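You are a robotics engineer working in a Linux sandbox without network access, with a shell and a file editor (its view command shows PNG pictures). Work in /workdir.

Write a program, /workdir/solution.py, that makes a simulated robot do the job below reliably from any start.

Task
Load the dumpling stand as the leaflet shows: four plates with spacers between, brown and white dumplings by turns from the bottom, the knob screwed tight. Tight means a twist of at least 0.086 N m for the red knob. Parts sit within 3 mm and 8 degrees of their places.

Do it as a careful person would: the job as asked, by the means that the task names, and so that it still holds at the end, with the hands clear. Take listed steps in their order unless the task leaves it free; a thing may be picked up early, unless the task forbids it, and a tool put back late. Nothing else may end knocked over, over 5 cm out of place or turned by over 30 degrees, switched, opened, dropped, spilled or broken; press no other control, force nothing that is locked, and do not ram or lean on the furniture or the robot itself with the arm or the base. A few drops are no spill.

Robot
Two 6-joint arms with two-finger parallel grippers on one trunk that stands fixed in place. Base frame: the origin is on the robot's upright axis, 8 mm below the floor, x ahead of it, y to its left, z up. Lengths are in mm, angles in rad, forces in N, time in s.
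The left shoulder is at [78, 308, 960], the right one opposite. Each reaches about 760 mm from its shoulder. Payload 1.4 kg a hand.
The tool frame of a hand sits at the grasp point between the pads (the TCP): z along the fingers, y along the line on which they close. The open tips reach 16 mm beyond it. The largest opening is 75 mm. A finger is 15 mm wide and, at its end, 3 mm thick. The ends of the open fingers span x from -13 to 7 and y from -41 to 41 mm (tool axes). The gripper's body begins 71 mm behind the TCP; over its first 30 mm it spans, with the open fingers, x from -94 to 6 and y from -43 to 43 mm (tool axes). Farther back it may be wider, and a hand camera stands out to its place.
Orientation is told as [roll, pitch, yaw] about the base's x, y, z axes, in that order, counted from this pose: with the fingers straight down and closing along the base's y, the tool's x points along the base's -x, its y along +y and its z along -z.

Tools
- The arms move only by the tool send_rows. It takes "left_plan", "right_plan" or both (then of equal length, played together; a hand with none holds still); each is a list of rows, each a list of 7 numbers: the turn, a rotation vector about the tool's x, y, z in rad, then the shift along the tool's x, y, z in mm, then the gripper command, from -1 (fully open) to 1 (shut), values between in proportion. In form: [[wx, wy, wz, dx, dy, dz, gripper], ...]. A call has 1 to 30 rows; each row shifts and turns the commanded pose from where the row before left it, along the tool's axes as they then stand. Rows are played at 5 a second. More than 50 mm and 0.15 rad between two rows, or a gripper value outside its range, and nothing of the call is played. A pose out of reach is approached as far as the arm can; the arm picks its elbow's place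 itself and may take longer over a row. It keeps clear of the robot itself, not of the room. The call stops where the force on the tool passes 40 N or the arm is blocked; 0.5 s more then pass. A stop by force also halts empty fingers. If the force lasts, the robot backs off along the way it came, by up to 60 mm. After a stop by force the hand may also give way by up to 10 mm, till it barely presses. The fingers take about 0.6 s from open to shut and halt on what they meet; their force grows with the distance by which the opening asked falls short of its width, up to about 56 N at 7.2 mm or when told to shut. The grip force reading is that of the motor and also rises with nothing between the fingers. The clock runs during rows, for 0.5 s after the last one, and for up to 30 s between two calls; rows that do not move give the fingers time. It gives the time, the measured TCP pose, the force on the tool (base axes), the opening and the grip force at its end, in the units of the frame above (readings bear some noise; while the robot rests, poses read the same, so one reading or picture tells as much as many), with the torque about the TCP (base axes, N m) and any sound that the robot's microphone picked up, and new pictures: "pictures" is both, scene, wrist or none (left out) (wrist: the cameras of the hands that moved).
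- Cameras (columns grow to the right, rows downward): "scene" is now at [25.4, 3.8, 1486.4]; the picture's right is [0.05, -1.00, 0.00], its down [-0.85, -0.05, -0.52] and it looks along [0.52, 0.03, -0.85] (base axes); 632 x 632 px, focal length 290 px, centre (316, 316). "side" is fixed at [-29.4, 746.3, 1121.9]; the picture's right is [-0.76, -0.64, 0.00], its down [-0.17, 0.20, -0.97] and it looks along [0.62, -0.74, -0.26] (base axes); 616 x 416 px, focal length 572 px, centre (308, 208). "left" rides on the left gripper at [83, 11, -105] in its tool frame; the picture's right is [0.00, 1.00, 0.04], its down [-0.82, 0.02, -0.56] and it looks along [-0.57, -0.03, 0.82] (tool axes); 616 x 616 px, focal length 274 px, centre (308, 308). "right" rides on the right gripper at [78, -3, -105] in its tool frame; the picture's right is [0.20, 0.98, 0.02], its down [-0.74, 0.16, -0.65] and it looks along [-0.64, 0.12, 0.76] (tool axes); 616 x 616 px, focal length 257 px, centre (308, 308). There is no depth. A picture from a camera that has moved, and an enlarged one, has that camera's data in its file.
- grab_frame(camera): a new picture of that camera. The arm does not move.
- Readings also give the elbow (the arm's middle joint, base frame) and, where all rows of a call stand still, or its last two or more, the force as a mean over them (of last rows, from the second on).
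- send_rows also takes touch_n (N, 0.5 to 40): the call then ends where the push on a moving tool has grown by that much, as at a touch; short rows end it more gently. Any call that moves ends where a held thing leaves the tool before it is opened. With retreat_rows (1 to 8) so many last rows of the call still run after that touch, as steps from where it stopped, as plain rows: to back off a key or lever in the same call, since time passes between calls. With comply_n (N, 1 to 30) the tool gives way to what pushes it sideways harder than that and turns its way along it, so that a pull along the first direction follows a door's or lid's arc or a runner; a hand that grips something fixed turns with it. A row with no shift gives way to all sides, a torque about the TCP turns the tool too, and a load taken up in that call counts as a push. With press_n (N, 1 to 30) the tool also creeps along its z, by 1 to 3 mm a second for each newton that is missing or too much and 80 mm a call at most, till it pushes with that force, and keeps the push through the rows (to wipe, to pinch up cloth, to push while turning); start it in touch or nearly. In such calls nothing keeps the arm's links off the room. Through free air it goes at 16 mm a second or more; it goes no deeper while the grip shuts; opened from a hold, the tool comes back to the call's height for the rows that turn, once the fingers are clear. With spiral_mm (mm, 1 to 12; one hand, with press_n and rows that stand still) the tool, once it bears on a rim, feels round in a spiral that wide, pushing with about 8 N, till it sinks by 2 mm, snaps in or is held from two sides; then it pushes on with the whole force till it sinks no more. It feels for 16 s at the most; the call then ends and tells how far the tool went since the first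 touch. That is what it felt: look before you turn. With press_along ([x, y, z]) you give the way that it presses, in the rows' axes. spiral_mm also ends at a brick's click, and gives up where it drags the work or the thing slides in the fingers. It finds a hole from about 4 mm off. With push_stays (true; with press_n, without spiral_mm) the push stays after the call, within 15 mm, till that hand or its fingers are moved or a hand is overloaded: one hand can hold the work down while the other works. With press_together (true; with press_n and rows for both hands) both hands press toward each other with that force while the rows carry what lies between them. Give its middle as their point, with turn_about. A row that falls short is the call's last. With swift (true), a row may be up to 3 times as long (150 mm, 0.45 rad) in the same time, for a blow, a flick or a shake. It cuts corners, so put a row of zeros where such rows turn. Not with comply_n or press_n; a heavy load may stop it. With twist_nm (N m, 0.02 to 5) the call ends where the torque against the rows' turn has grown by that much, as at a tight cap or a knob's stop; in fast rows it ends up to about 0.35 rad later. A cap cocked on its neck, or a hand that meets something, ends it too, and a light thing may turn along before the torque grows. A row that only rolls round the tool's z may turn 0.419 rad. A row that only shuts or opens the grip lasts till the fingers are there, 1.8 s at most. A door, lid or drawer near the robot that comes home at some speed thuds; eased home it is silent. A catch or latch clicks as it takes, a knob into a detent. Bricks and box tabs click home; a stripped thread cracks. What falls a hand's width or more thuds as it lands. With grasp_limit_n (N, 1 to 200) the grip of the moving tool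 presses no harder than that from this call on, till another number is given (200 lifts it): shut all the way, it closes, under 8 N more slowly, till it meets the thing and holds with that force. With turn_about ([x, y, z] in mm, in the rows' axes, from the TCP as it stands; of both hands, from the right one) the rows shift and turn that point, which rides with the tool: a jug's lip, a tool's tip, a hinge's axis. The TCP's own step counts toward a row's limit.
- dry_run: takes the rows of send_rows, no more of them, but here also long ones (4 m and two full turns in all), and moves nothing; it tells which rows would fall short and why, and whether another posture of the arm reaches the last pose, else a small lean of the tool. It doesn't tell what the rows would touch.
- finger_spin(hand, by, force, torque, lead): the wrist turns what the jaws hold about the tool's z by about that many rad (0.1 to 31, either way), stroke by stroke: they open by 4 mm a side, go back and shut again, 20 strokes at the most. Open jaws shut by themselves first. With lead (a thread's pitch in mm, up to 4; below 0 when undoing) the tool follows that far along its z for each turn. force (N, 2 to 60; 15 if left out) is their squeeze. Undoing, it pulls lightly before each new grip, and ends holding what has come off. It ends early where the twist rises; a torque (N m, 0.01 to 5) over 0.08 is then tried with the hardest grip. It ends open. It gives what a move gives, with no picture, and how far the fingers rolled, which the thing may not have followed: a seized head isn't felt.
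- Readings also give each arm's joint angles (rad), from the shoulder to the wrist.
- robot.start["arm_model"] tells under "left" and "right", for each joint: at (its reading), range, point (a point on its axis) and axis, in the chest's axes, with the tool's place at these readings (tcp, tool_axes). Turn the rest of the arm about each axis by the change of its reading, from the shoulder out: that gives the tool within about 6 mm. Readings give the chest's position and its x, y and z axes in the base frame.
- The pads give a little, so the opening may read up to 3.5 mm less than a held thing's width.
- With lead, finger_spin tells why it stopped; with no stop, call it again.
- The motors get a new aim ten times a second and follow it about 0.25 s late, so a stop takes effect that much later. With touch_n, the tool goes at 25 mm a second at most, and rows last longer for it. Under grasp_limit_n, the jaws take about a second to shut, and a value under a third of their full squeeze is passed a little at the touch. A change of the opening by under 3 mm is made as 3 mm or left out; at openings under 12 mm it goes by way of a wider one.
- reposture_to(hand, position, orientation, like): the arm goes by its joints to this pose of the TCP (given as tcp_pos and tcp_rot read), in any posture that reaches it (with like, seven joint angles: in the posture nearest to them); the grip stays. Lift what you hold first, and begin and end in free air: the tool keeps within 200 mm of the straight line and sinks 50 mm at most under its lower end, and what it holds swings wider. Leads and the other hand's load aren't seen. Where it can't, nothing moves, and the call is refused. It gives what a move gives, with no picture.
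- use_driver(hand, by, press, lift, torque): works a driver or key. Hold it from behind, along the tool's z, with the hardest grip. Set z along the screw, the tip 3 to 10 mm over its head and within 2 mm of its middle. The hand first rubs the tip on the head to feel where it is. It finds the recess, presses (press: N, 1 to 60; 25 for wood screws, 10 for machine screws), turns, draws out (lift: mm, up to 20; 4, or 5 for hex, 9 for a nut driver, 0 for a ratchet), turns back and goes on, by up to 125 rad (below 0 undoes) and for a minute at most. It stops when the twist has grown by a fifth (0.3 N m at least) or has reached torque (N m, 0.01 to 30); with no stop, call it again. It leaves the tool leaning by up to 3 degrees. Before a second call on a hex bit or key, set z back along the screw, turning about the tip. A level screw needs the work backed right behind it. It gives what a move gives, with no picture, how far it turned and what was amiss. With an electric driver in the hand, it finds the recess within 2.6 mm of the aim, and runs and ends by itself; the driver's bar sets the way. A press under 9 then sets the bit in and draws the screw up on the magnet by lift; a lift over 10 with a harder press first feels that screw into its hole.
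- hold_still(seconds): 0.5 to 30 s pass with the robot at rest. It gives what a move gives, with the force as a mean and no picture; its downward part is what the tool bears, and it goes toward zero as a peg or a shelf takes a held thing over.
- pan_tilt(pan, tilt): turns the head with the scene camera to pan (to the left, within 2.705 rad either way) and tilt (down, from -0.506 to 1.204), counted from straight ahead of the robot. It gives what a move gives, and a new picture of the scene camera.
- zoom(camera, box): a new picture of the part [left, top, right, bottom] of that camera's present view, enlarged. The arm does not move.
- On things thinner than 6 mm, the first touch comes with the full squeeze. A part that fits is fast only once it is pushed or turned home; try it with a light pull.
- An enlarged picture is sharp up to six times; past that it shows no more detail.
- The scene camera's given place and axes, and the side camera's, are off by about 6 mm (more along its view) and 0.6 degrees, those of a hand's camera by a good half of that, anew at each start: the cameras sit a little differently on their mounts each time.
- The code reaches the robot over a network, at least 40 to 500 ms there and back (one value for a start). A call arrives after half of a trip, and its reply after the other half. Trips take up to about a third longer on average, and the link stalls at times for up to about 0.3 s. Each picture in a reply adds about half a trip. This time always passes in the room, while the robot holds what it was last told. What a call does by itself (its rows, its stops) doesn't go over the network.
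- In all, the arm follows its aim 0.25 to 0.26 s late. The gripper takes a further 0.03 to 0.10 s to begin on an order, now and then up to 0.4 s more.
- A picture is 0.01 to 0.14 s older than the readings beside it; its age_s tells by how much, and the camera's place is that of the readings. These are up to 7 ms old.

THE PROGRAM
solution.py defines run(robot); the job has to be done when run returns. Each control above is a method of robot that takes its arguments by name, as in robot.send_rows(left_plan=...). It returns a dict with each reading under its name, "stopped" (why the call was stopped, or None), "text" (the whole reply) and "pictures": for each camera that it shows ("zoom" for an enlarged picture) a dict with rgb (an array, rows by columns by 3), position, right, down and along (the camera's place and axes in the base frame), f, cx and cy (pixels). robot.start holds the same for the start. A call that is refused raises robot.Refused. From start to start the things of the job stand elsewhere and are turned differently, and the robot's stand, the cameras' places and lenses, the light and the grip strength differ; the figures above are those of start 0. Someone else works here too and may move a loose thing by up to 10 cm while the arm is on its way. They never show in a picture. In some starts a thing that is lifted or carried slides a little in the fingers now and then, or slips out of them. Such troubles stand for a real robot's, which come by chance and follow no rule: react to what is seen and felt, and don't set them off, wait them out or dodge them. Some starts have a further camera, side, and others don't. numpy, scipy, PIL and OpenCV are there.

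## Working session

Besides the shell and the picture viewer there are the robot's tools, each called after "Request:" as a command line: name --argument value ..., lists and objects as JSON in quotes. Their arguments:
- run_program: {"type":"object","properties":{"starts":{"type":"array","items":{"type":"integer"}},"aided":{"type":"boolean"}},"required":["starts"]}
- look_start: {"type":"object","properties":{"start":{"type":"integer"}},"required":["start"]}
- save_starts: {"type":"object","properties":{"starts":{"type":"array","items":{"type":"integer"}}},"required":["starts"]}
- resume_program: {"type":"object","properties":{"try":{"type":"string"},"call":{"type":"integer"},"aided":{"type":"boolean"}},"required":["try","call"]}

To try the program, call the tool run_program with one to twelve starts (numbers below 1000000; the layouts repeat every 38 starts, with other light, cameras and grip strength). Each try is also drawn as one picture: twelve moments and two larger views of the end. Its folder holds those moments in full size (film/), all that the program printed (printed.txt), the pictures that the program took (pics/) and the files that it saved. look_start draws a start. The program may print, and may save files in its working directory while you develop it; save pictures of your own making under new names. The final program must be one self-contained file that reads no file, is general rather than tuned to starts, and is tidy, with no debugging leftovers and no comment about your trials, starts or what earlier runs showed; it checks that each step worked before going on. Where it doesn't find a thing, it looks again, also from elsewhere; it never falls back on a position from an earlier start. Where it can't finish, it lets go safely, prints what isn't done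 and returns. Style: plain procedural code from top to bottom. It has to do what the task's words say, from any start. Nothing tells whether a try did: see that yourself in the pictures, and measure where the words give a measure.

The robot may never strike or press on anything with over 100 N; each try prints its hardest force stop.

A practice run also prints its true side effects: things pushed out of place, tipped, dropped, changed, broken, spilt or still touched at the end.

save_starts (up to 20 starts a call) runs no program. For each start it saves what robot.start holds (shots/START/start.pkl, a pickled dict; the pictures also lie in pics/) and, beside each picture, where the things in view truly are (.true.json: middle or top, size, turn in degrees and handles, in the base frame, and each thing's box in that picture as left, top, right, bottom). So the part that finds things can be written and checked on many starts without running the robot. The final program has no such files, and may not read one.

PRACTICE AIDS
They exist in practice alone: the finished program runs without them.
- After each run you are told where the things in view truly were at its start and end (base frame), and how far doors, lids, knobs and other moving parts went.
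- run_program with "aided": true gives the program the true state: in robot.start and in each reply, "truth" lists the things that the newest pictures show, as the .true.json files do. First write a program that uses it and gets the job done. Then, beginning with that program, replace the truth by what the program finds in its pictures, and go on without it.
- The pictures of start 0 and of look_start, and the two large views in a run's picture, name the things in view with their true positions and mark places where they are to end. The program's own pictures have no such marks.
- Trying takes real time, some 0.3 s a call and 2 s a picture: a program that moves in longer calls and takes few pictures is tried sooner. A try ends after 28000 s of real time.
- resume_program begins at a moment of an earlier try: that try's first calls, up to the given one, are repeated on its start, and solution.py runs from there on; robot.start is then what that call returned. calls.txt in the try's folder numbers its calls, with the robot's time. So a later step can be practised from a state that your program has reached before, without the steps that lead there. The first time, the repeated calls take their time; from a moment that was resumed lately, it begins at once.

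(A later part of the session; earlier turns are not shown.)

```bash
cd /workdir && cat src/4_motion.py src/9_dev.py
```

```text
# ---------------------------------------------------------------- moving

BENCH_EDGE, BENCH_TOP = 210, 897
BENCH = np.array([(BENCH_EDGE, y, BENCH_TOP) for y in range(-600, 601, 15)])
STIFFNESS = np.array([80e3, 80e3, 80e3, 13e3, 10e3, 10e3])
FRICTION = np.array([.003, .011, .011, .009, .005, .005])
JERK = np.array([.0013, .0022, .0025, .0025, .002, .0015])
STAND_WEIGHT = 6.3


def joints_for(side, T):
    """The true joint angles for a true tool pose, and the margin that the motors have to their limits."""
    arm = ARMS[side]
    q, span = solve(inv(where(arm['on'])) @ T)
    motor = q - arm['basis'] @ arm['errors']
    return q, min(span, (JOINT_LIMITS - abs(motor)).min())


def radial(side, point):
    return bearing(point[:2] - arm_base(side)[:2, 3])


def surroundings(side, gap, load=(), ignore=(), other_at=None):
    """What an arm and its load have to keep clear of, with the other hand where it is or at the given poses."""
    other = ARMS[OTHER[side]]
    skip = list(ignore) + held(side)
    points = [BENCH, apply(where(MODEL['board']), MODEL['tray'])]
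    points += [apply(sized(where(part)), SKINS[part['kind']]) for part in known_parts()
               if not any(part is one for one in skip)]
    postures = [other['frames']] if other_at is None else [chain(joints_for(OTHER[side], T)[0]) for T in other_at]
    for frames, (joint, body) in itertools.product(postures, arm_solids(OTHER[side], other['gap'])):
        corners = body['corners'] + 15 * np.sign(body['corners'] - body['centre'])
        points.append(apply(where(other['on']) @ frames[joint], (2 * corners + corners[:, None]).reshape(-1, 3) / 3))
    bodies = [(joint, np.eye(4), body) for joint, body in arm_solids(side, gap)]
    bodies += [(6, sized(part['pose']), body) for part in load for body in SOLIDS[part['kind']]]
    return {'side': side, 'points': cKDTree(np.vstack(points)), 'bodies': bodies, 'floor': where(MODEL['board'])[2, 3]}


def clearance(around, T, enough=30):
    """The free room round the arm at a tool pose; below zero in a collision or out of reach."""
    q, margin = joints_for(around['side'], T)
    room = min(enough, 400 * (margin - .025))
    if room < -30:
        return room
    frames, base = chain(q), where(ARMS[around['side']]['on'])
    for joint, pose, body in around['bodies']:
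        F = base @ frames[joint] @ pose
        corners = apply(F, body['corners'])
        room = min(room, corners[:, 2].min() - around['floor'],
                   np.maximum(corners[:, 0] - BENCH_EDGE, corners[:, 2] - BENCH_TOP).min())
        near = around['points'].query_ball_point(apply(F, body['centre']), body['reach'] + enough)
        if near:
            planes = body['planes'] @ inv(F)
            room = min(room, (around['points'].data[near] @ planes[:, :3].T + planes[:, 3]).max(1).min())
    return room


def route(around, start, goal):
    """A free way between two tool poses: straight if it can be, else over points tried at random."""
    ends = [(T, clearance(around, T)) for T in (start, goal)]

    def free(A, B, margin):
        path = between(A, B, 10, .05)
        return all(clearance(around, path[i]) >= min([margin] + [room - 1 + .12 * norm((path[i] - T)[:3, 3])
                                                                 for T, room in ends])
                   for i in [-1, *RNG.permutation(len(path) - 1)])

    ways = ([[start]], [[goal]])
    stops = [start, goal] if free(start, goal, 25) else None
    for attempt in range(900):
        if stops:
            return [T for A, B in zip(stops, stops[1:]) for T in between(A, B, 10, .05)]
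        margin, wide = 25 * .998 ** attempt, min(1, .3 + attempt / 40) * RNG.uniform(.15, 1)
        via = start @ motion(vector(inv(start) @ goal) * np.clip(RNG.uniform(-.4, 1.4), 0, 1))
        via = shift(*wide * RNG.uniform([-150, -120, -20], [80, 120, 260])) @ via
        via = via @ motion(np.r_[0, 0, 0, RNG.normal(0, .25 * wide ** 2, 3)])
        for known in ways:
            known.sort(key=lambda way: norm((way[-1] - via)[:3, 3]) + 60 * len(way))
        links = [next((way + [via] for way in known[:5] if free(way[-1], via, margin)), None) for known in ways]
        for known, link in zip(ways, links):
            known += [link] if link else []
        stops = links[0] + links[1][-2::-1] if all(links) else None
    raise RuntimeError(f"the {around['side']} arm finds no free way")


def way_out(around, T):
    """A pose above and behind a grip, from which the hand comes and goes most freely."""
    options = [raised(T, up) @ shift(0, 0, -back) for up, back in ((35, 20), (45, 0), (20, 40), (5, 55))]
    return max(options, key=lambda out: sum(clearance(around, P, 12) for P in between(T, out, 12)))


def send(robot, side, aims, **options):
    """Plays a list of motor aims, one a row."""
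    arm = ARMS[side]
    rows = []
    for q in aims:
        for T in between(arm['aim'], arm_base(side) @ chain(q)[6], 48, .145):
            v = vector(inv(arm['aim']) @ T)
            rows.append([round(float(x), 9) for x in (*v[3:], *v[:3], arm['grip'])])
            arm['aim'] = T
    arm['aim'] = arm_base(side) @ chain(aims[-1])[6]
    for first in range(0, len(rows), 30):
        reply = take_readings(robot.send_rows(**{side + '_plan': rows[first:first + 30]}, **options))
        if reply['stopped']:
            for each in SIDE:
                ARMS[each]['aim'] = read_tool(reply, each)
            raise RuntimeError(f"the {side} arm was stopped: {reply['stopped']}")
        if 'out of reach' in reply['text']:
            arm['aim'] = arm_base(side) @ chain(arm['q'] + arm['sag'])[6]
            raise RuntimeError(f'the {side} arm fell short of its aim')
    return reply


def anchor(robot, side):
    """States a resting arm's aim outright, as small errors add up over many rows."""
    arm = ARMS[side]
    T = arm_base(side) @ chain(arm['q'] + arm['sag'])[6]
    angles = Rotation.from_matrix((T @ DOWN)[:3, :3]).as_euler('xyz')
    with contextlib.suppress(robot.Refused):
        take_readings(robot.reposture_to(hand=side, position=T[:3, 3].tolist(), orientation=angles.tolist(),
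                                         like=arm['posture']))
        arm['aim'] = T


def drive(robot, side, targets, learn=.3, push=0, **options):
    """Moves through true joint angles, aiming ahead by the joints' friction, the load and a push downward."""
    arm = ARMS[side]
    push -= STAND_WEIGHT * len(parts(kind='stand', state='held', side=side))
    offset = arm['basis'] @ arm['errors']
    reached, ways, aims = arm['q'] + offset, np.zeros(6), []
    for target in targets:
        moving = abs(target - reached) > 2e-4
        ways = np.where(moving, np.sign(target - reached), ways)
        reached = np.where(moving, target, reached)
        motor = reached - offset + np.eye(6)[0] * abs(ways[0]) * (ways[0] + arm['play']) * GEAR_PLAY
        frames = chain(reached)
        torques = -push * frames[6][2, :3] @ jacobian(frames)[:3]
        aims.append(motor + arm['sag'] + ways * arm['friction'] + torques / STIFFNESS)
    reply = send(robot, side, aims + aims[-1:], **options)
    short = (motor - arm['q']) * np.where(ways == 0, 2 * (abs(motor - arm['q']) > .003), 1)
    lesson = learn * np.clip(short, -.01, .01)
    arm['sag'] = np.clip(arm['sag'] + lesson, -.04, .04)
    arm['friction'] = np.clip(arm['friction'] + ways * lesson / 5, .5 * FRICTION, 2 * FRICTION)
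    trace('drive', side, len(targets), ways, short, arm['sag'], arm['friction'])
    return reply


def follow(robot, side, path, **options):
    return drive(robot, side, [joints_for(side, T)[0] for T in path], **options)


def glide(robot, side, goal, step=6, **options):
    """A straight, slow move."""
    return follow(robot, side, between(where(ARMS[side]), goal, step, step / 100), **options)


def travel(robot, side, goal):
    """A move through free air that speeds up and slows down gently."""
    arm = ARMS[side]
    if norm(vector(inv(where(arm)) @ goal) / np.repeat([12, .06], 3)) < 1:
        return
    around = surroundings(side, max(arm['gap'], 37.5 * (1 - arm['grip'])), held(side))
    path = [where(arm)] + route(around, where(arm), goal)
    joints = np.array([joints_for(side, T)[0] for T in path])
    t = np.linspace(0, 1, min(29, len(path) // 2 + 4))[1:]
    at = (3 * t ** 2 - 2 * t ** 3) * (len(path) - 1)
    drive(robot, side, np.array([np.interp(at, range(len(path)), column) for column in joints.T]).T)


def settle(robot, side, goal, across=.7, height=1., tries=10):
    """Nudges the fewest joints that it takes until the tool is that near the goal."""
    arm = ARMS[side]
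    weight = np.kron(np.eye(2), goal[:3, :3]) / np.array([across, across, height, .015, .015, .04])[:, None]
    for attempt in range(tries):
        miss = weight @ vector(inv(where(arm)) @ goal)
        if norm(miss) < 1.2 + attempt / 10:
            break
        J = weight @ jacobian(arm['frames'])
        options = []
        for use in itertools.product((0, 1), repeat=6):
            step = np.linalg.lstsq(J * use, miss, rcond=None)[0] * use
            options.append((norm(miss - J @ step) ** 2 + norm(J * JERK * use) ** 2, step))
        step = min(options[1:], key=lambda option: option[0])[1]
        drive(robot, side, [arm['q'] + arm['basis'] @ arm['errors'] + step], .5)
    trace('settle', side, attempt, (goal - where(arm))[:3, 3])
    return norm((goal - where(arm))[:3, 3])


def dip(robot, side, depth):
    """Lowers the tool by the shoulder alone, which keeps it from straying sideways."""
    arm = ARMS[side]
    step = np.eye(6)[1] * depth / (norm(arm['pose'][:2, 3]) - 20)
    drive(robot, side, [arm['q'] + arm['basis'] @ arm['errors'] + step * k / 5 for k in range(1, 6)], 0)


def set_fingers(robot, side, gap, force=200):
    """Eases off whatever the arm pushes with, then moves the fingers."""
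    arm = ARMS[side]
    rest = [arm['q'] + arm['sag']]
    send(robot, side, rest)
    arm['grip'] = 1 - min(gap, 75) / 37.5
    send(robot, side, rest * 3, grasp_limit_n=force)


def snap(robot, name, point=None, width=0):
    """Takes a picture, enlarged to that width round a point if one is given."""
    if point is None:
        return prepare(name, robot.grab_frame(camera=name)['pictures'][name])
    whole = MODEL['views'][name]
    ray = apply(inv(where(CAMERAS[name])), point)
    size = min(whole['rgb'].shape[:2])
    half = np.clip(whole['f'] * width / 2 / max(ray[2], 1), size / 12, size / 2)
    u, v = np.clip(project(whole, ray), half, size - half)
    reply = robot.zoom(camera=name, box=[int(u - half), int(v - half), int(u + half), int(v + half)])
    return prepare(name, reply['pictures']['zoom'])


def look(robot, names, point=None, width=0):
    """Fits the model to a new picture from each of these cameras, and marks the parts that they show."""
    for part in PARTS:
        part['seen'] = False
    for name in names:
        study(snap(robot, name, point, width))


import pickle, sys, os, traceback, time, copy
np.set_printoptions(precision=2, suppress=True, linewidth=250)
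DEV = {'n': 0, 'fits': [], 'log': [], 'out': None, 't': 0, 'last': {}}
RESUME = None
def say(*a):
    if DEV['out'] is None: DEV['out'] = open('trace.txt', 'w')
    print(f"[{DEV['n']} {DEV['t']:.0f}s]", *[f'{x:.2f}' if isinstance(x, float) else x for x in a], file=DEV['out'], flush=True)
def nm(p): return (p['colour'] if p['kind'] == 'dumpling' else p['kind'])[:2] + str([i for i, x in enumerate(PARTS) if x is p][0])
def caller():
    f = sys._getframe(2); o = []
    while f and f.f_code.co_name not in ('run', 'load', 'persist'): o.append(f.f_code.co_name); f = f.f_back
    return '<'.join([n for n in o[1:] if n != 'look'][:2])
def state(): return (dict(MODEL, views={k: dict(v, rgb=np.zeros(v['rgb'].shape[:2] + (0,))) for k, v in MODEL['views'].items()}), NODES, PARTS, LOADED, ARMS, CAMERAS, DEV['n'])
def restore(fn):
    m, n, p, l, a, c, DEV['n'] = pickle.load(open(fn, 'rb')); MODEL.update(m); NODES[:] = n; PARTS[:] = p; LOADED[:] = l; ARMS.update(a); CAMERAS.update(c)
def trace(what, *a):
    if what == 'fit': DEV['fits'].append(a)
    elif what == 'look':
        pic = a[0]; name = [k for k, v in CAMERAS.items() if v is pic['camera']][0]; im = pic['rgb'].copy(); F = [t for t in DEV['fits'] if t[0] is pic]; DEV['fits'] = []
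        for t in F:
            ok = t[3] >= .55 and t[4] <= 30
            for u in t[2][::2]: cv2.circle(im, tuple(int(v) for v in np.clip((u - .5) * 16, -1e5, 1e5)), 8, (0, 255, 255) if ok else (255, 0, 255), -1, cv2.LINE_AA, 4)
        k = 1 if name == 'scene' else -1
        cv2.imwrite(f"o{pic.get('n', 0):04d}.jpg", im[::k, ::k, ::-1], [1, 88])
        say('look', name, caller(), f"s={MODEL['scale']:.3f}", len(F), ' '.join(f"{nm(t[1])}{'*' * (t[1]['state'] == 'held')}:{t[3]:.2f}/{t[4]:.0f}" + ('(%.1f %.1f %.1f|%.1f %.1f)' % (*t[7][:3], norm(t[7][3:5]) / DEG, t[7][5] / DEG) if t[1]['state'] == 'held' or t[4] > 8 else '') for t in F if t[1]['state'] == 'held' or t[3] < .55 or t[4] > 8))
    elif what == 'drive': say('  drive', a[0], a[1], a[2].astype(int), (a[3] * 1e3).round(1), 'F', DEV['last'].get(a[0] + '_ft_force'), 'gap', DEV['last'].get(a[0] + '_finger_gap'))
    elif what == 'settle': say(' settle', caller(), *a)
    elif what == 'plan': b = a[1]; say('PLAN', float(a[0]), *([nm(b[0]), middle(b[0]).round(), b[1], np.degrees(b[2:4]).round(), b[4]['point'].round(), b[4].get('lean', '')] if b else []))
    elif what == 'note': say('NOTE', *a)
    elif what == 'seek': DEV['fits'] = []; say('seek', nm(a[0]), np.array(a[1]) if len(a[1]) < 20 else (np.argmax(a[1]), np.sort(a[1])[-4:]))
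    elif what == 'candidate':
        if a[2] and (DEV['n'] > 8 or a[0]['state'] != 'loose' or lean_of(a[0]['pose']) > .3): say('FOUND' if a[0]['state'] == 'loose' else 'cand', nm(a[0]), float(a[1]), middle(a[0]).round(), 'lean', lean_of(a[0]['pose']) / DEG, *[float(t[3]) for t in DEV['fits'][-1:]])
        DEV['fits'] = []
    elif what == 'step': say('STEP', *a, [(nm(p), round(float(p['doubts']), 1)) for p in known_parts() if p['doubts'] > .9]); pickle.dump(state(), open(f"c{DEV['n']:04d}.pkl", 'wb'))
class Proxy:
    def __init__(s, robot): s.r = robot; s.start = robot.start; s.Refused = robot.Refused; s.truth = {}; s.keep('start', {}, robot.start)
    def keep(s, name, kw, r):
        for p in (r.get('pictures') or {}).values(): p['n'] = DEV['n']
        DEV['log'].append((name, kw, {k: ({c: {a: b for a, b in p.items() if a != 'rgb'} for c, p in v.items()} if k == 'pictures' else v) for k, v in r.items()}))
        if 'time_s' in r: DEV['t'] = r['time_s']; DEV['last'] = r
        extra = [l for l in r['text'].split('\n') if l and not l.startswith(('left_', 'right_', 'time_s', 'chest', 'head')) and 'times; it has' not in l and l != 'taken' and 'joints allow' not in l]
        if extra and name != 'start': say('TEXT', name, extra)
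        for i, t in enumerate(r.get('truth') or []):
            v = (*t['centre'], t.get('tilt'), t.get('yaw')); old = s.truth.setdefault(t['name'], set())
            if v not in old and name != 'start' and (DEV['n'] > 30 or t['name'] == 'stand foot'): say('TRUTH', t['name'], v)
            old.add(v)
    def __getattr__(s, name):
        def call(**kw):
            r = getattr(s.r, name)(**kw); DEV['n'] += 1; s.keep(name, kw, r); return r
        return call
_run = run
def run(robot):
    try:
        if RESUME: MODEL['vacant'] = []; restore(RESUME); robot = Proxy(robot); load(robot); withdraw(robot)
        else: _run(Proxy(robot))
    except BaseException: say(traceback.format_exc()); print(traceback.format_exc().splitlines()[-1])
    finally: pickle.dump(DEV['log'], open('log.pkl', 'wb')); say('END', len(LOADED), 'cpu', time.process_time())
```

```bash
cd /workdir && cat src/1_geometry.py src/2_model.py
```

```text
"""Loads the dumpling stand: plate, three dumplings and spacer, tier by tier, then screws the knob on.

Cameras, arms and parts are nodes of one model with a common covariance. Every picture refines it by
fitting the parts' outlines, which also calibrates the arms. Lengths are in mm, angles in rad.
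"""
import contextlib
import itertools

import cv2
import numpy as np
from scipy.spatial import ConvexHull, cKDTree
from scipy.spatial.transform import Rotation

DEG = np.pi / 180
SIDE = {'left': 1, 'right': -1}
OTHER = {'left': 'right', 'right': 'left'}
RNG = np.random.default_rng(0)
norm = np.linalg.norm
inv = np.linalg.inv


# ---------------------------------------------------------------- poses and kinematics

JOINT_AXES = (2, 1, 1, 1, 2, 0)
LINKS = ((20, 0, 0), (0, 0, 264), (245, 0, 60), (74, 0, 0), (0, 0, 0), (166.3, 0, -44))
JOINT_LIMITS = np.array([1.7, 1.5, 3.05, 1.536, 1.536, 2.06])
GEAR_PLAY = .0035
DOWN = np.diag([-1., 1, -1, 1])


def motion(v):
    """The pose given by a shift and a rotation vector."""
    T = np.eye(4)
    T[:3, :3] = cv2.Rodrigues(np.array(v[3:6], float))[0]
    T[:3, 3] = v[:3]
    return T


def vector(T):
    return np.r_[T[:3, 3], cv2.Rodrigues(T[:3, :3].copy())[0].ravel()]


def shift(x, y, z):
    return np.array([[1, 0, 0, x], [0, 1, 0, y], [0, 0, 1, z], [0, 0, 0, 1.]])


def turn(axis, angle):
    T = np.eye(4)
    i, j = (axis + 1) % 3, (axis + 2) % 3
    T[i, i] = T[j, j] = np.cos(angle)
    T[j, i] = np.sin(angle)
    T[i, j] = -T[j, i]
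    return T


def apply(T, points):
    return np.asarray(points) @ T[:3, :3].T + T[:3, 3]


def adjoint(T):
    x, y, z = T[:3, 3]
    A = np.zeros((6, 6))
    A[:3, :3] = A[3:, 3:] = T[:3, :3]
    A[:3, 3:] = np.array([[0, -z, y], [z, 0, -x], [-y, x, 0]]) @ T[:3, :3]
    return A


def wrap(angle, period=2 * np.pi):
    return (angle + period / 2) % period - period / 2


def bearing(v):
    return np.arctan2(v[1], v[0])


def lean_of(T):
    return np.arccos(np.clip(T[2, 2], -1, 1))


def raised(T, height):
    return shift(0, 0, height) @ T


def attitude(heading, tilt):
    """A hand whose fingers close level and are tilted from straight down toward the heading."""
    return turn(2, heading) @ turn(1, -tilt) @ DOWN


def between(A, B, step, angle=0.12):
    """Poses along the straight way from A to B, without A."""
    v = vector(inv(A) @ B)
    n = int(max(norm(v[:3]) / step, norm(v[3:]) / angle)) + 1
    return [A @ motion(v * k / n) for k in range(1, n + 1)]


def arm_base(side):
    return shift(60, 300 * SIDE[side], 960)


def chain(q):
    """The frames of the six joints and of the tool, in the arm's base."""
    T = np.eye(4)
    frames = []
    for axis, angle, link in zip(JOINT_AXES, q - [0, 0, np.pi / 2, 0, 0, 0], LINKS):
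        frames.append(T @ turn(axis, angle))
        T = frames[-1] @ shift(*link)
    return frames + [T @ turn(1, np.pi / 2)]


def jacobian(frames):
    back = inv(frames[6])
    return np.array([adjoint(back @ F)[:, 3 + axis] for F, axis in zip(frames, JOINT_AXES)]).T


def solve(T):
    """The joint angles for a tool pose in the arm's base, and how far the arm is from full stretch."""
    wrist = apply(T, [-44, 0, -166.3])
    swing = bearing(wrist)
    R = turn(2, -swing) @ T
    yaw = np.arcsin(np.clip(R[1, 2], -1, 1))
    pitch = np.arctan2(-R[0, 2], -R[2, 2]) + np.pi / 2
    rest = turn(2, -yaw) @ turn(1, -pitch) @ R
    roll = np.arctan2(rest[2, 1], rest[1, 1])
    out, up = norm(wrist[:2]) - 20 - 74 * np.cos(pitch), wrist[2] + 74 * np.sin(pitch)
    upper, fore, span = 264, np.hypot(245, 60), np.hypot(out, up)
    bend = np.arccos(np.clip((span ** 2 - upper ** 2 - fore ** 2) / (2 * upper * fore), -1, 1))
    shoulder = np.arctan2(out, up) - np.arctan2(fore * np.sin(bend), upper + fore * np.cos(bend))
    elbow = bend + np.arctan2(60, 245)
    nod = pitch + np.pi / 2 - shoulder - elbow
    return np.array([swing, shoulder, elbow, nod, yaw, roll]), (upper + fore - span) / 120


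def agility(q):
    """How far the arm is from the singular postures of its elbow and wrist, from 0 to 1."""
    return np.sin(q[2] - np.arctan2(60, 245)) * np.cos(q[4])


def gravity_torques(frames):
    torques = np.zeros(6)
    origins = np.array([F[:3, 3] for F in frames[:6]])
    axes = np.array([F[:3, axis] for F, axis in zip(frames, JOINT_AXES)])
    for joint, mass, centre in ((1, 1.3, (0, 0, 132)), (2, .95, (122, 0, 30)), (3, .83, (70, 0, 30)),
                                (5, .6, (81, 0, 0))):
        lever = apply(frames[joint], centre) - origins
        torques[:joint + 1] += (9.81e-3 * mass * (lever[:, 0] * axes[:, 1] - lever[:, 1] * axes[:, 0]))[:joint + 1]
    return torques


# ---------------------------------------------------------------- shapes at full size

ROD_TOP, COLLAR_TOP, WELL_RING, WELL_FLOOR, TRAY_FLOOR, TRAY_RIM = 195, 15.6, 40, 2.8, 4, 14
HEIGHT = {'stand': ROD_TOP, 'plate': 24, 'spacer': 22, 'knob': 42.2, 'dumpling': 36.6}
RADIUS = {'stand': 56.5, 'plate': 69, 'spacer': 9, 'knob': 15.5, 'dumpling': 18}
MIDDLE = {'stand': 6, 'plate': 11, 'spacer': 11, 'knob': 23, 'dumpling': 14}
ROUGHNESS = {'stand': .15, 'plate': .2, 'spacer': .15, 'knob': .45, 'dumpling': .55}
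WELLS = [turn(2, k * 120 * DEG) @ shift(WELL_RING, 0, 0) for k in range(3)]

# Turned profiles as (radius, height, mark). A ring marked 1 shows as a silhouette, 2 as a ridge, 3 as a groove.
BUN = [(0, 0, 0), (13, 0, 1), (16.1, 3.1, 1), (17.8, 8.3, 1), (18, 14.5, 1), (15.5, 20.7, 1), (10.5, 27, 1),
       (4.4, 32.1, 1), (1.4, 36.6, 1), (0, 36.6, 0)]
PROFILES = {
    'stand': [((0, 0, 0), [(0, 0, 0), (56.5, 0, 1), (56.5, 6.3, 2), (13, 8.5, 3), (11.1, 15.6, 2), (4, 15.6, 0),
                           (4, 191, 1), (2, 195, 1), (0, 195, 0)])],
    'plate': [((0, 0, 0), [(0, 10, 0), (69, 10, 0), (69, 11, 2), (9, 11, 0), (9, 23.7, 2), (4.6, 24, 2),
                           (4.6, 23.9, 0)])]
    + [(well[:3, 3], [(26, 11, 0), (24, 11, 2), (15, WELL_FLOOR, 3), (0, WELL_FLOOR, 0)]) for well in WELLS],
    'spacer': [((0, 0, 0), [(0, 0, 0), (9, .3, 1), (9, 21.7, 2), (4.6, 22, 2), (4.6, 21.9, 0)])],
    'knob': [((0, 0, 0), [(0, 0, 0), (11, 0, 1), (11, 23, 0), (15.5, 26, 1), (15.5, 38.7, 1), (12.2, 42.2, 1),
                          (0, 42.2, 0)])],
    'dumpling': [((0, 0, 0), BUN)],
}


def rings(profile):
    """Points on circles round the z axis."""
    return np.array([(r * np.cos(a), r * np.sin(a), z) for r, z, *_ in profile
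                     for a in np.linspace(0, 2 * np.pi, int(8 + r / 2), endpoint=False)])


def solid(points):
    """A convex body: its corners, its face planes and a ball round it."""
    points = np.array(points, float)
    hull = ConvexHull(points)
    centre = (points.min(0) + points.max(0)) / 2
    return {'corners': points[hull.vertices], 'planes': np.unique(hull.equations.round(3), axis=0),
            'centre': centre, 'reach': norm(points - centre, axis=1).max()}


def box(xs, ys, zs):
    return solid(list(itertools.product(xs, ys, zs)))


def cylinder(r, low, high):
    return solid(rings([(r, low), (r, high)]))


SOLIDS = {
    'stand': [cylinder(56.5, 0, 6.3), cylinder(11.5, 0, COLLAR_TOP), cylinder(4, 0, 193)],
    'plate': [cylinder(69, 9.5, 11), cylinder(9, 0, 24)]
    + [solid(apply(well, rings([(16, 2), (24, 10)]))) for well in WELLS],
    'spacer': [cylinder(9, 0, 22)],
    'knob': [cylinder(11, 0, 26), solid(rings([(11, 23), (15.5, 26), (15.5, 38.7), (12.2, 42.2)]))],
    'dumpling': [solid(rings([(13, 0), (18, 7), (17.5, 17), (1, 36.6)]))],
}
SKINS = {
    'stand': rings([(56.5, 6.3), (35, 7), (12, COLLAR_TOP)] + [(4, z) for z in range(27, ROD_TOP + 1, 8)]),
    'plate': np.vstack([rings([(69, 11), (9, 18), (9, 24)])] + [apply(well, rings([(24, 11)])) for well in WELLS]),
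    'spacer': rings([(9, 8), (9, 15), (9, 22)]),
    'knob': rings([(11, 0), (11, 12), (15.5, 26), (15.5, 38.7), (12, 42.2)]),
    'dumpling': rings(BUN[1:-1]),
}

# The hand in the tool frame. A finger is given as (x, z, thickness).
FINGER = [(7, 16, 3), (-5, 16, 3), (7, -50, 27), (7, -65, 27), (-91, -50, 25), (-93, -65, 27)]
HAND = [box((-93, 6), (-45, 45), (-65, -90)), box((-75, -13), (-31, 31), (-90, -200)),
        box((-20, 80), (-12, 12), (-110, -130))]
WRIST = box((-30, 104), (-36, 36), (-30, 75))
FOREARM = box((0, 245), (-36, 36), (25, 95))


# ---------------------------------------------------------------- the model of arms, cameras and parts

UNKNOWNS = 215
MODEL = {'used': 1, 'scale': .96, 'cov': np.zeros((UNKNOWNS, UNKNOWNS))}
NODES, PARTS, LOADED, ARMS, CAMERAS = [], [], [], {}, {}

# An arm's unknowns: joint offsets, sag under gravity, gear play, and a rest that changes with the posture.
ARM_MEAN = np.r_[np.zeros(6), .0008, .0005, .007, .007, GEAR_PLAY, 0, np.zeros(6)]
ARM_REST = np.array([.002, .001, .001, .002, .003, .003])
ARM_SIGMA = np.r_[.012, .012, .006, .01, .05, .05, .001, .001, .004, .004, .0015, .003, ARM_REST]


def new_node(size=6, **fields):
    node = dict(fields, at=slice(MODEL['used'], MODEL['used'] + size))
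    MODEL['used'] += size
    NODES.append(node)
    return node


def loosen(node, sigma):
    MODEL['cov'][node['at'], node['at']] += np.diag(np.square(sigma))


def attach(node, parent, pose, sigma):
    """Puts a node on a parent, with an uncertainty of its own."""
    node.update(on=parent, pose=pose)
    MODEL['cov'][node['at']] = 0
    MODEL['cov'][:, node['at']] = 0
    loosen(node, sigma)
    return node


def error_basis(arm, q):
    torques = gravity_torques(chain(q))
    one = np.eye(6)
    return np.c_[one, np.diag(torques)[:, 1:5], one[0] * arm['play'], one[4] * np.tanh(torques[4] / .05), one]


def where(node):
    """A node's true pose in the base frame."""
    return np.eye(4) if node is None else where(node['on']) @ node['pose']


def sensitivity(node):
    """How a node moves, in its own axes, with each unknown."""
    if node is None:
        return np.zeros((6, UNKNOWNS))
    J = adjoint(inv(node['pose'])) @ sensitivity(node['on'])
    J[:, node['at']] = jacobian(node['frames']) @ node['basis'] if 'errors' in node else np.eye(6)
    return J


def pose_arm(arm):
    arm['frames'] = chain(arm['q'] + arm['basis'] @ arm['errors'])
    arm['pose'] = arm['frames'][6]


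def absorb(G, prior, information, step):
    """Takes in a fit: G maps the unknowns to its variables, which moved by step from their prior."""
    gain = MODEL['cov'] @ G.T
    change = gain @ np.linalg.solve(prior, step)
    cov = MODEL['cov'] - gain @ np.linalg.solve(np.eye(len(G)) + information @ prior, information) @ gain.T
    MODEL['cov'] = (cov + cov.T) / 2
    MODEL['scale'] += change[0]
    for node in NODES:
        if 'errors' in node:
            node['errors'] += change[node['at']]
            pose_arm(node)
        else:
            node['pose'] = node['pose'] @ motion(change[node['at']])


def read_tool(reply, side):
    T = shift(*reply[side + '_tcp_pos'])
    T[:3, :3] = Rotation.from_euler('xyz', reply[side + '_tcp_rot']).as_matrix()
    return T @ DOWN


def read_camera(picture):
    T = shift(*picture['position'])
    T[:3, :3] = Rotation.from_matrix(np.c_[picture['right'], picture['down'], picture['along']]).as_matrix()
    return T


def read_joints(reply, side):
    """The joint angles, sharpened by the finer reading of the tool's place."""
    j, s = reply[side + '_joint angles'], SIDE[side]
    q = np.array([-s * j[0], j[1], j[3], j[4], s * (j[5] - np.pi / 2), -s * j[6]])
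    frames = chain(q)
    weight = np.repeat([.01, 1], 3)
    J = weight[:, None] * jacobian(frames)
    miss = weight * vector(inv(arm_base(side) @ frames[6]) @ read_tool(reply, side))
    return q + np.linalg.solve(np.eye(6) + J.T @ J, J.T @ miss)


def take_readings(reply):
    for side, arm in ARMS.items():
        q = read_joints(reply, side)
        play = np.clip(arm['play'] - (q[0] - arm['q'][0]) / GEAR_PLAY, -1, 1)
        keep = np.exp(-norm(q - arm['q']) / .8 - np.eye(6)[0] * abs(play - arm['play']) / 15)
        rest = slice(arm['at'].stop - 6, arm['at'].stop)
        MODEL['cov'][rest] *= keep[:, None]
        MODEL['cov'][:, rest] *= keep
        MODEL['cov'][rest, rest] += np.diag((1 - keep ** 2) * ARM_REST ** 2)
        arm['errors'][-6:] *= keep
        arm.update(q=q, play=play, posture=list(reply[side + '_joint angles']), gap=reply[side + '_finger_gap'],
                   squeeze=reply[side + '_gripper_force'])
        arm['basis'] = error_basis(arm, q)
        pose_arm(arm)
    return reply


def build_model(reply):
    MODEL['cov'][0, 0] = .04 ** 2
    MODEL['board'] = attach(new_node(), None, shift(0, 0, 746), [0, 0, 15, 0, 0, 0])
    for side in SIDE:
        base = attach(new_node(), None, arm_base(side), [6, 6, 6, .012, .015, 0])
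        q = read_joints(reply, side)
        arm = new_node(len(ARM_MEAN), side=side, errors=ARM_MEAN.copy(), q=q, play=0, grip=-1,
                       aim=read_tool(reply, side), sag=np.zeros(6), friction=FRICTION)
        ARMS[side] = attach(arm, base, np.eye(4), ARM_SIGMA)
        mount = inv(read_tool(reply, side)) @ read_camera(reply['pictures'][side])
        CAMERAS[side] = attach(new_node(), arm, mount, np.repeat([2.5, .004], 3))
    CAMERAS['scene'] = attach(new_node(), None, read_camera(reply['pictures']['scene']), np.zeros(6))
    for kind, colour, count in (('plate', 'steel', 4), ('stand', 'steel', 1), ('dumpling', 'brown', 6),
                                ('dumpling', 'white', 6), ('knob', 'red', 1), ('spacer', 'black', 3)):
        for _ in range(count):
            PARTS.append(new_node(kind=kind, colour=colour, state='missing', on=None, pose=np.eye(4), doubts=0))
    MODEL.update(stand=parts(kind='stand')[0], views=reply['pictures'], tray=np.zeros((0, 3)), vacant=[], troubles=0)
    take_readings(reply)


def parts(**wanted):
    return [part for part in PARTS if all(part[key] == value for key, value in wanted.items())]


def known_parts():
    return [part for part in PARTS if part['state'] != 'missing']


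def sized(T):
    """A part's pose, made to take points of the full-size shape."""
    return T @ np.diag([MODEL['scale']] * 3 + [1])


def middle(part):
    return apply(sized(where(part)), [0, 0, MIDDLE[part['kind']]])


def on_rod(height):
    return apply(sized(where(MODEL['stand'])), [0, 0, height])


def tiers():
    return [part for part in LOADED if part['kind'] == 'plate']


def threaded(kind):
    """The parts that were let go on the rod and are not yet known to sit well."""
    return [part for part in parts(kind=kind, state='loose') if part['on'] is MODEL['stand']]


def held(side):
    return parts(state='held', side=side)


def arm_solids(side, gap):
    """The bodies of an arm, each with the number of the frame that carries it."""
    fingers = [solid([(x, sign * (gap / 2 + y), z) for x, z, thick in FINGER for y in (0, thick)])
               for sign in (1, -1)]
    camera = solid(apply(CAMERAS[side]['pose'], list(itertools.product((-12, 12), (-12, 12), (-26, -1)))))
    return [(6, body) for body in fingers + HAND + [camera]] + [(3, WRIST), (2, FOREARM)]
```

```bash
cd /workdir && cat src/3_vision.py; cat ed.py sm.sh tr.sh kn.sh fin2.py
```

```text
# ---------------------------------------------------------------- seeing

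def outline(kind, eye, step):
    """Points and tangents of the edges that a full-size part shows to an eye given in its frame."""
    points, tangents = [], []
    for centre, profile in PROFILES[kind]:
        e = eye - centre
        away, facing = norm(e[:2]), bearing(e)
        slopes = np.diff(np.array(profile)[:, :2], axis=0)
        for i, (r, z, mark) in enumerate(profile[:-1]):
            if mark and (mark < 3 or e[2] > .3 * away):
                a = np.linspace(0, 2 * np.pi, int(np.clip(2 * np.pi * r / step, 16, 120)), endpoint=False)
                below, above = (dz * (away * np.cos(a) - r) > dr * (e[2] - z) for dr, dz in slopes[i - 1:i + 1])
                shows = (below ^ above, below | above, below & above)[mark - 1]
                if mark == 3 and slopes[i - 1, 1] < 0:
                    t = slopes[i - 1, 1] / (z - e[2])
                    shows &= abs((1 - t) * r * np.exp(1j * a) + t * away) < profile[i - 1][0] - 1
                a = facing + a[shows]
                points.append(centre + np.c_[r * np.cos(a), r * np.sin(a), z + 0 * a])
                tangents.append(np.c_[-np.sin(a), np.cos(a), 0 * a])
            dr, dz = slopes[i]
            if dz > .5 and abs(r + dr * (e[2] - z) / dz) < away:
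                n = max(1, int(np.hypot(dr, dz) / step))
                t = (np.arange(n) + .5) / n
                for a in facing + np.array([1, -1]) * np.arccos((r + dr * (e[2] - z) / dz) / away):
                    points.append(centre + np.c_[(r + t * dr) * np.cos(a), (r + t * dr) * np.sin(a), z + t * dz])
                    tangents.append(np.tile([dr * np.cos(a), dr * np.sin(a), dz], (n, 1)) / np.hypot(dr, dz))
    points, tangents = np.vstack(points), np.vstack(tangents)
    own = {'plate': SOLIDS['plate'][1:2], 'knob': SOLIDS['knob'], 'stand': SOLIDS['stand'][1:]}.get(kind, [])
    free = ~hidden(eye, points, [(np.eye(4), body) for body in own], -1)
    return points[free], tangents[free]


def hidden(eye, points, bodies, margin):
    """Which of the points are hidden from the eye by the bodies, each given with its inverse pose."""
    result = np.zeros(len(points), bool)
    for back, body in bodies:
        start = apply(back, eye)
        rays = apply(back, points) - start
        nearest = np.clip(rays @ (body['centre'] - start) / (rays ** 2).sum(1), 0, 1)
        near = norm(start + nearest[:, None] * rays - body['centre'], axis=1) < body['reach'] + margin
        if near.any():
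            rate = rays[near] @ body['planes'][:, :3].T + 1e-9
            t = (margin - body['planes'] @ np.r_[start, 1]) / rate
            result[near] |= np.where(rate < 0, t, 0).max(1) < np.where(rate > 0, t, 1).min(1)
    return result


def project(picture, points):
    return [picture['cx'], picture['cy']] + picture['f'] * points[..., :2] / np.maximum(points[..., 2:], 1)


def sample(image, pixels):
    return cv2.remap(image, np.clip(pixels - .5, -9, 2000).astype(np.float32), None, cv2.INTER_LINEAR)


def normals(picture, T, points, tangents):
    pixels = project(picture, apply(T, points))
    along = project(picture, apply(T, points + .01 * tangents)) - pixels
    return pixels, along[:, ::-1] * [-1, 1] / (norm(along, axis=1, keepdims=True) + 1e-12)


def edge_score(picture, pixels, across, blur):
    """How well each column of pixels lies on edges that run the right way."""
    if blur not in picture:
        gx, gy = (cv2.Sobel(picture['smooth'], cv2.CV_32F, i, 1 - i) / 8 for i in (1, 0))
        xx, xy, yy = (gx * gx).sum(2), (gx * gy).sum(2), (gy * gy).sum(2)
        picture[blur] = cv2.GaussianBlur(np.dstack([xx - yy, 2 * xy]) / (xx + yy + 40)[..., None], (0, 0), blur)
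    way = np.c_[across[:, 0] ** 2 - across[:, 1] ** 2, 2 * across.prod(1)]
    return np.einsum('nkc,nc->k', sample(picture[blur], pixels), way) / len(way)


def nearest_edges(picture, pixels, across, reach):
    """The distance across the outline to the picture's edge at each pixel, and that edge's strength."""
    k = np.arange(-np.ceil(reach) - 1, np.ceil(reach) + 1.01, .5)
    line = pixels[:, None] + k[:, None] * across[:, None]
    along = (across[:, ::-1] * [1, -1])[:, None]
    colours = sum(sample(picture['smooth'], line + side * along) for side in (-1.5, 0, 1.5)) / 3
    g = norm(colours[:, 2:] - colours[:, :-2], axis=2)
    k = k[2:-2]
    peaks = (g[:, 1:-1] >= g[:, :-2]) & (g[:, 1:-1] > g[:, 2:])
    j = (peaks * np.sqrt(g[:, 1:-1]) * np.exp(-.5 * (k / reach) ** 2)).argmax(1)
    before, peak, after = (g[np.arange(len(j)), j + i] for i in range(3))
    return k[j] + .25 * (before - after) / np.minimum(before - 2 * peak + after, -1e-6), peak * peaks.any(1)


def blockers(picture, part):
    bodies = [(inv(sized(where(other))), body) for other in known_parts() if other is not part
              for body in SOLIDS[other['kind']]]
    return bodies + picture['arms']


def match(picture, part):
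    """Fits a part's outline. Gives the shares of it on edges and in view, how far it had to move, and the fit."""
    camera, kind, scale = picture['camera'], part['kind'], MODEL['scale']
    T = inv(where(camera)) @ where(part)
    size = picture['rgb'].shape[1::-1]
    pixel = norm(apply(T, [0, 0, HEIGHT[kind] / 2])) / picture['f']
    squash = np.eye(3)
    if kind == 'dumpling' and part['state'] == 'held':
        squash -= (1 - part['on']['gap'] / 2 / RADIUS[kind] / scale) * np.outer(*[part['pose'][1, :3]] * 2)
    eye = inv(squash) @ inv(T)[:3, 3] / scale
    points, tangents = np.array(outline(kind, eye, np.clip(2 * pixel, 1, 3))) @ squash
    ahead = apply(sized(T), points)
    pixels = project(picture, ahead)
    seen = (pixels > 6).all(1) & (pixels < np.subtract(size, 6)).all(1) & (ahead[:, 2] > 30)
    if seen.sum() > 12:
        seen[seen] = ~hidden(where(camera)[:3, 3], apply(where(camera), ahead[seen]), blockers(picture, part), 1)
    if seen.sum() <= 12 or seen.mean() < .12 or RADIUS[kind] < 5 * pixel:
        return 0, 0, 0, None
    points, tangents = points[seen], tangents[seen]

    # The variables: the part's pose against the camera, the common scale, and a swelling of this outline alone.
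    G = np.vstack([sensitivity(part) - adjoint(inv(T)) @ sensitivity(camera), np.eye(1, UNKNOWNS),
                   np.zeros(UNKNOWNS)])
    noise = np.hypot(ROUGHNESS[kind], .3 * pixel)
    own = np.r_[[.6 * noise] * 3, [.5 * noise / max(RADIUS[kind], HEIGHT[kind])] * 3, 1e-4,
                .003 + .7 * noise / RADIUS[kind]]
    prior = G @ MODEL['cov'] @ G.T + np.diag(own ** 2)
    swell = points - [0, 0, MIDDLE[kind]]
    flow = np.dstack([np.tile(axis, (len(points), 1)) for axis in np.eye(3)]
                     + [np.cross(axis, scale * points) for axis in np.eye(3)] + [points, swell])

    def predict(step):
        moved = T @ motion(step)
        shape = (scale + step[6]) * points + step[7] * swell
        pixels, across = normals(picture, moved, shape, tangents)
        v, dv = apply(moved, shape)[..., None], moved[:3, :3] @ flow
        slope = picture['f'] * (dv[:, :2] - v[:, :2] * dv[:, 2:] / v[:, 2:]) / v[:, 2:]
        return pixels, across, slope, np.einsum('nc,nck->nk', across, slope)

    step = np.zeros(8)
    pixels, across, slope, A = predict(step)
    spread = np.sqrt(((A @ prior) * A).sum(1).mean())
    root, best, width = np.linalg.cholesky(prior), np.zeros(8), 1.7
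    while width * spread > 1.5:
        draws = best + width * np.vstack([np.zeros(8), RNG.normal(size=(500, 8))])
        few = slice(None, None, len(points) // 120 + 1)
        moved = pixels[few, None] + (slope[few] @ root @ (draws - best).T).transpose(0, 2, 1)
        score = edge_score(picture, moved, across[few], 3 if width * spread > 6 else 1.5)
        best = draws[(score - .003 * (draws ** 2).sum(1)).argmax()]
        step, width = root @ best, width / 3
        pixels, across, slope, A = predict(step)
    sigma = noise / pixel
    for reach in np.array([4, 3, 2.5, 2, 1.5]) + 1.5 * sigma:
        offsets, strength = nearest_edges(picture, pixels, across, reach)
        offsets = np.clip(offsets, -2 * reach, 2 * reach)
        target, miss = offsets + A @ step, offsets
        for _ in range(3):
            weight = (strength > 4) / (1 + (3 * miss / reach) ** 2) ** 2 / sigma ** 2
            weight *= min(.5, np.sqrt(3 / len(points)))
            information = A.T @ (A * weight[:, None])
            step = np.linalg.solve(inv(prior) + information, A.T @ (weight * target))
            miss = target - A @ step
        pixels, across, slope, A = predict(step)
    quality = np.mean((abs(miss) < .5 + 1.2 * sigma) & (strength > 6))
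    surprise = step @ np.linalg.solve(prior, step)
    trace('fit', picture, part, pixels, quality, surprise, seen.mean(), spread, step)
    return quality * (surprise < 30), seen.mean(), surprise, (G, prior, information, step)


def fit(picture, part, least=.55):
    """Refines the model by a part's outline, and weighs up how far the picture bears the part out."""
    quality, share, _, result = match(picture, part)
    part['doubts'] = np.clip(part['doubts'] + 4 * share * (.5 - quality), 0, 3)
    if quality >= least:
        absorb(*result)
        part['seen'] = True
    return quality >= least


def confirmed(part):
    return part['seen'] and part['doubts'] < .5


def seek(picture, node, moves, group):
    """Makes that one of the moves of a node with which a group of parts fits the picture best."""
    start, scores = node['pose'], []
    for move in moves:
        node['pose'] = start @ move
        quality, share, surprise = np.array([match(picture, part)[:3] for part in group]).T
        weights = share * [RADIUS[part['kind']] for part in group]
        scores.append(quality * np.exp(-surprise / 60) @ weights / (weights.sum() + 5))
    node['pose'] = start @ moves[np.argmax(scores)]
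    trace('seek', node, scores)


def prepare(name, picture):
    arms = [(inv(where(arm['on']) @ arm['frames'][joint]), body) for side, arm in ARMS.items()
            for joint, body in arm_solids(side, arm['gap'])[:3 if side == name else None]]
    return dict(picture, camera=CAMERAS[name], arms=arms,
                smooth=cv2.GaussianBlur(picture['rgb'].astype(np.float32), (0, 0), .8))


def orient(picture):
    """Finds roughly how a camera on an arm that is not yet calibrated is turned."""
    camera = picture['camera']
    rays, across = [], []
    for part in known_parts():
        T = sized(inv(where(camera)) @ where(part))
        points, tangents = outline(part['kind'], inv(T)[:3, 3], 8)
        rays.append(apply(T, points)[::2])
        across.append(normals(picture, T, points, tangents)[1][::2])
    rays, across = np.vstack(rays), np.vstack(across)
    free = ~hidden(where(camera)[:3, 3], apply(where(camera), rays), picture['arms'], 3)
    best = np.zeros(3)
    for blur, step, n in ((3, .014, 11), (1.5, .005, 3)):
        turns = best + step * np.array(list(itertools.product(range(-n, n + 1), repeat=3)))
        scores = [edge_score(picture, project(picture, (rays[free] @ Rotation.from_rotvec(some).as_matrix())
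                                              .transpose(1, 0, 2)), across[free], blur)
                  for some in np.array_split(turns, 20)]
        best = turns[np.concatenate(scores).argmax()]
    G = sensitivity(camera)[3:]
    absorb(G, G @ MODEL['cov'] @ G.T, np.eye(3) / .015 ** 2, best)


def study(picture):
    """Fits all known parts in a picture, the large and near ones first."""
    G = sensitivity(picture['camera'])[3:]
    if np.trace(G @ MODEL['cov'] @ G.T) > .045 ** 2:
        orient(picture)
    eye = where(picture['camera'])[:3, 3]
    for part in sorted(known_parts(), key=lambda p: norm(where(p)[:3, 3] - eye) / RADIUS[p['kind']]):
        fit(picture, part)
    trace('look', picture)


def colour_mask(picture, colour):
    r, g, b = np.moveaxis(picture['smooth'] + 5, 2, 0)
    light = np.percentile(g, 90)
    return {'red': (r > 2 * g) & (r > 1.8 * b),
            'black': (np.maximum(r, g) < .45 * light) & (r < 1.35 * g) & (g < 1.3 * r),
            'brown': (r > 1.15 * g) & (r < 2.2 * g) & (g < .7 * light),
            'white': (g > .6 * light) & (b > .6 * r) & (g < 1.2 * r),
            'green': (g > 1.2 * r) & (g > 1.4 * b)}[colour].astype(np.float32)


def on_board(picture, pixels, height):
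    """Where the rays through the pixels pass that height over the board, in the board's frame."""
    T = inv(where(MODEL['board'])) @ where(picture['camera'])
    rays = np.c_[(pixels - [picture['cx'], picture['cy']]) / picture['f'], np.ones(len(pixels))] @ T[:3, :3].T
    return T[:3, 3] + rays * (height - T[2, 3]) / rays[:, 2:]


def resting_poses(kind):
    """The ways in which a full-size part can lie, with its middle over the origin."""
    if kind == 'plate':
        return [turn(2, a * DEG) for a in range(0, 120, 8)]
    if kind == 'stand':
        return [np.eye(4)]
    floor, height, tip = {'knob': (0, 14.8, 80), 'spacer': (0, 9, 90), 'dumpling': (TRAY_FLOOR, 20, 125)}[kind]
    return [shift(0, 0, floor)] + [shift(0, 0, height) @ turn(2, a * DEG) @ turn(1, tip * DEG)
                                   @ shift(0, 0, -MIDDLE[kind]) for a in range(0, 360, 20)]


def pose_scores(picture, spots, T, points, tangents, blur):
    view = inv(where(picture['camera'])) @ where(MODEL['board'])
    across = normals(picture, view @ shift(*spots.mean(0)) @ T, points, tangents)[1]
    rays = apply(view @ T, points)[:, None]
    return np.concatenate([edge_score(picture, project(picture, rays + some @ view[:3, :3].T), across, blur)
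                           for some in np.array_split(spots, len(spots) // 4000 + 1)])


def candidates(picture, kind, colour, floor, farthest):
    """Places in a picture where such a part may lie on a floor: (score, pose on the board, picture)."""
    eye = (inv(where(MODEL['board'])) @ where(picture['camera']))[:3, 3]
    rows, columns = np.mgrid[:picture['rgb'].shape[0]:2, :picture['rgb'].shape[1]:2]
    spots = on_board(picture, np.c_[columns.ravel(), rows.ravel()] + .5, floor + MIDDLE[kind]) - [0, 0, MIDDLE[kind]]
    width = min(RADIUS[kind], 20) * picture['f'] / np.median(norm(spots - eye, axis=1))
    if colour == 'steel':
        sizes, rim = [.94, .98, 1.02, 1.06], rings([(RADIUS[kind], MIDDLE[kind])])
        likely = np.max([pose_scores(picture, spots, sized(np.eye(4)), size * rim, np.cross([0, 0, .02], rim), 1.5)
                         for size in sizes], axis=0) - .22
    else:
        sizes, mask = [1], colour_mask(picture, colour)
        inner, outer = (cv2.GaussianBlur(mask, (0, 0), k * width)[::2, ::2].ravel() for k in (.5, 2))
        edges = pose_scores(picture, spots, sized(np.eye(4)), *outline(kind, eye - np.median(spots, axis=0), 3), 3)
        likely = (inner > .6) * (edges + (inner - outer) / 2) - .15
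    peaks = (likely > 0) & (likely == cv2.dilate(likely.reshape(rows.shape), np.ones((int(width) | 1,) * 2)).ravel())
    within = norm(spots[:, :2] - on_rod(0)[:2], axis=1) < 62 if floor else spots[:, 0] < farthest
    found = []
    for peak in spots[peaks & within & (spots[:, 0] > 170) & (abs(spots[:, 1]) < 750)]:
        near = spots[norm(spots - peak, axis=1) < MIDDLE[kind]]
        tries = []
        for rest, size in itertools.product(resting_poses(kind), sizes):
            points, tangents = outline(kind, apply(inv(rest), eye - peak), 2 + RADIUS[kind] / 10)
            scores = pose_scores(picture, near, sized(rest), size * points, tangents, 1.5)
            tries.append((scores.max() - .03 * lean_of(rest), shift(*near[scores.argmax()]) @ rest, picture))
            if len(tries) >= len(sizes) and max(t[0] for t in tries) < .12:
                break
        found.append(max(tries, key=lambda t: t[0]))
    return found


def find_missing(pictures):
    """Looks for the missing parts on the board, and for small ones also on the top plate."""
    for kind, colour in dict.fromkeys((part['kind'], part['colour']) for part in parts(state='missing')):
        floors = [0] + [plate['pose'][2, 3] + 4 for plate in tiers()[-1:] if kind != 'plate']
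        farthest = max(part['home'][0] + 115 if 'home' in part else 830
                       for part in parts(kind=kind, state='missing') + [MODEL['stand']])
        found = [entry for picture in pictures for floor in floors
                 for entry in candidates(picture, kind, colour, floor, farthest)]
        for score, pose, picture in sorted(found, key=lambda entry: -entry[0]):
            wanted = parts(kind=kind, colour=colour, state='missing')
            if not wanted or score < .2:
                break
            part = wanted[0]
            rest = [3, 3, 3, .08, .08, .15] if kind == 'dumpling' or 'home' in part else [3, 3, .2, .003, .003, .15]
            attach(part, MODEL['board'], pose, np.abs(adjoint(inv(pose) * [1, 1, 1, 0])) @ rest)
            taken = [(middle(other), 1.4 * min(RADIUS[kind], RADIUS[other['kind']], 20)) for other in known_parts()]
            taken += [(middle(other), 55) for other in parts(kind='plate', state='loose')]
            taken += [(point, 11) for point in MODEL['vacant'] if picture['camera'] is CAMERAS['scene']]
            apart = all(norm(middle(part) - point) > radius for point, radius in taken)
            if apart and fit(picture, part, {'steel': .55, 'white': .75}.get(colour, .65)):
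                part.update(state='loose', doubts=0)
                part.setdefault('home', np.r_[middle(part)[:2], TRAY_FLOOR * (kind == 'dumpling')])
            trace('candidate', part, score, apart)


def find_tray(pictures):
    """Points on the rim of the tray, whose green lining lies round the dumplings."""
    green = []
    for picture in pictures:
        mask = cv2.morphologyEx(colour_mask(picture, 'green'), cv2.MORPH_OPEN, np.ones((5, 5)))
        green.append(on_board(picture, np.argwhere(mask)[::5, ::-1], 8)[:, :2])
    green = np.vstack(green)
    dumplings = [middle(part)[:2] for part in parts(kind='dumpling', state='loose')]
    green = green[norm(green - np.median(dumplings, axis=0), axis=1) < 260] if dumplings else []
    if len(green) > 500:
        centre, size, angle = cv2.minAreaRect(green.astype(np.float32))
        corners = cv2.boxPoints((centre, np.add(size, 8), angle))
        rim = np.vstack([np.linspace(a, b, 50) for a, b in zip(corners, np.roll(corners, 1, 0))])
        MODEL['tray'] = np.c_[rim, np.full(len(rim), TRAY_RIM)]
G='/workdir/src/1_geometry.py'; M='/workdir/src/2_model.py'; V='/workdir/src/3_vision.py'; O='/workdir/src/4_motion.py'; K='/workdir/src/5_task.py'; D='/workdir/src/9_dev.py'
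def sub(f,a,b):
    s=open(f).read(); assert s.count(a)==1,(f,a,s.count(a)); open(f,'w').write(s.replace(a,b))
def redef(f,name,new):
    import re
    s=open(f).read(); a=s.index('\ndef '+name+'(')+1; m=re.search(r'\n\n\n\S',s[a:]); b=a+m.start()+1 if m else len(s)
    open(f,'w').write(s[:a]+new.lstrip('\n')+s[b:] if new else s[:a]+s[b+2:])
#!/bin/bash
# sm.sh run-prefix [max lines]
for d in /workdir/runs/$1*; do echo "== $(basename $d)"; awk '/STEP/{st=$4" "$5} /TROUBLE|TEXT|END|FOUND|^[A-Za-z]*Error/{print "("st") "$0}' $d/trace.txt | sed 's/; the commanded pose is now the measured one//; s/NOTE TROUBLE/!/' | cut -c1-${W:-150} | head -${2:-25}; done
#!/bin/bash
# tr.sh run from to [exclude-regex]
awk -v a=$2 -v b=$3 '{ if (match($0,/^\[[0-9]+/)) n=substr($0,2,RLENGTH-1)+0; if (n>=a && n<=b) print }' /workdir/runs/$1/trace.txt | grep -v -E "taken|joints allow|${4:-@@@}" | cut -c1-${W:-170}
#!/bin/bash
for d in /workdir/runs/$1*; do echo "$(basename $d): $(grep -E 'knob turned|STEP 20 [0-9]' $d/trace.txt | tail -${2:-11} | awk '/STEP/{printf "|| "; next} {gsub(/[\]\[,]/,""); printf "%.0f/%.1f/%.1f/%s  ", $8,$10,$12,$16}')"; done
import pickle,glob,sys,numpy as np
for d in sorted(glob.glob(f'runs/{sys.argv[1]}*')):
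    log=pickle.load(open(d+'/log.pkl','rb'))
    T={}
    for n,k,r in log[-int(sys.argv[2]) if len(sys.argv)>2 else -12:]:
        for t in r.get('truth') or []: T[t['name'],tuple(t['centre'])]=t
    P=sorted([t for t in T.values() if 'plate' in t['name']],key=lambda t:t['centre'][2]); o=[]
    for p in P:
        s=max(p['size'][:2])/138; c=np.array(p['centre']); q=[]
        for t in T.values():
            v=np.array(t['centre'])-c
            if 'dumpling' in t['name'] and 0<v[2]<20 and np.hypot(*v[:2])<70:
                a=(np.degrees(np.arctan2(v[1],v[0]))-p['yaw']+60)%120-60
                q.append('(%.1f %.1f%s)'%(np.hypot(*v[:2])-40*s,np.radians(a)*40*s,' T%d'%t['tilt'] if t['tilt']>1 else ''))
        o.append('%d:'%(p['yaw']%120)+''.join(q))
    print(d[5:],*o)
```

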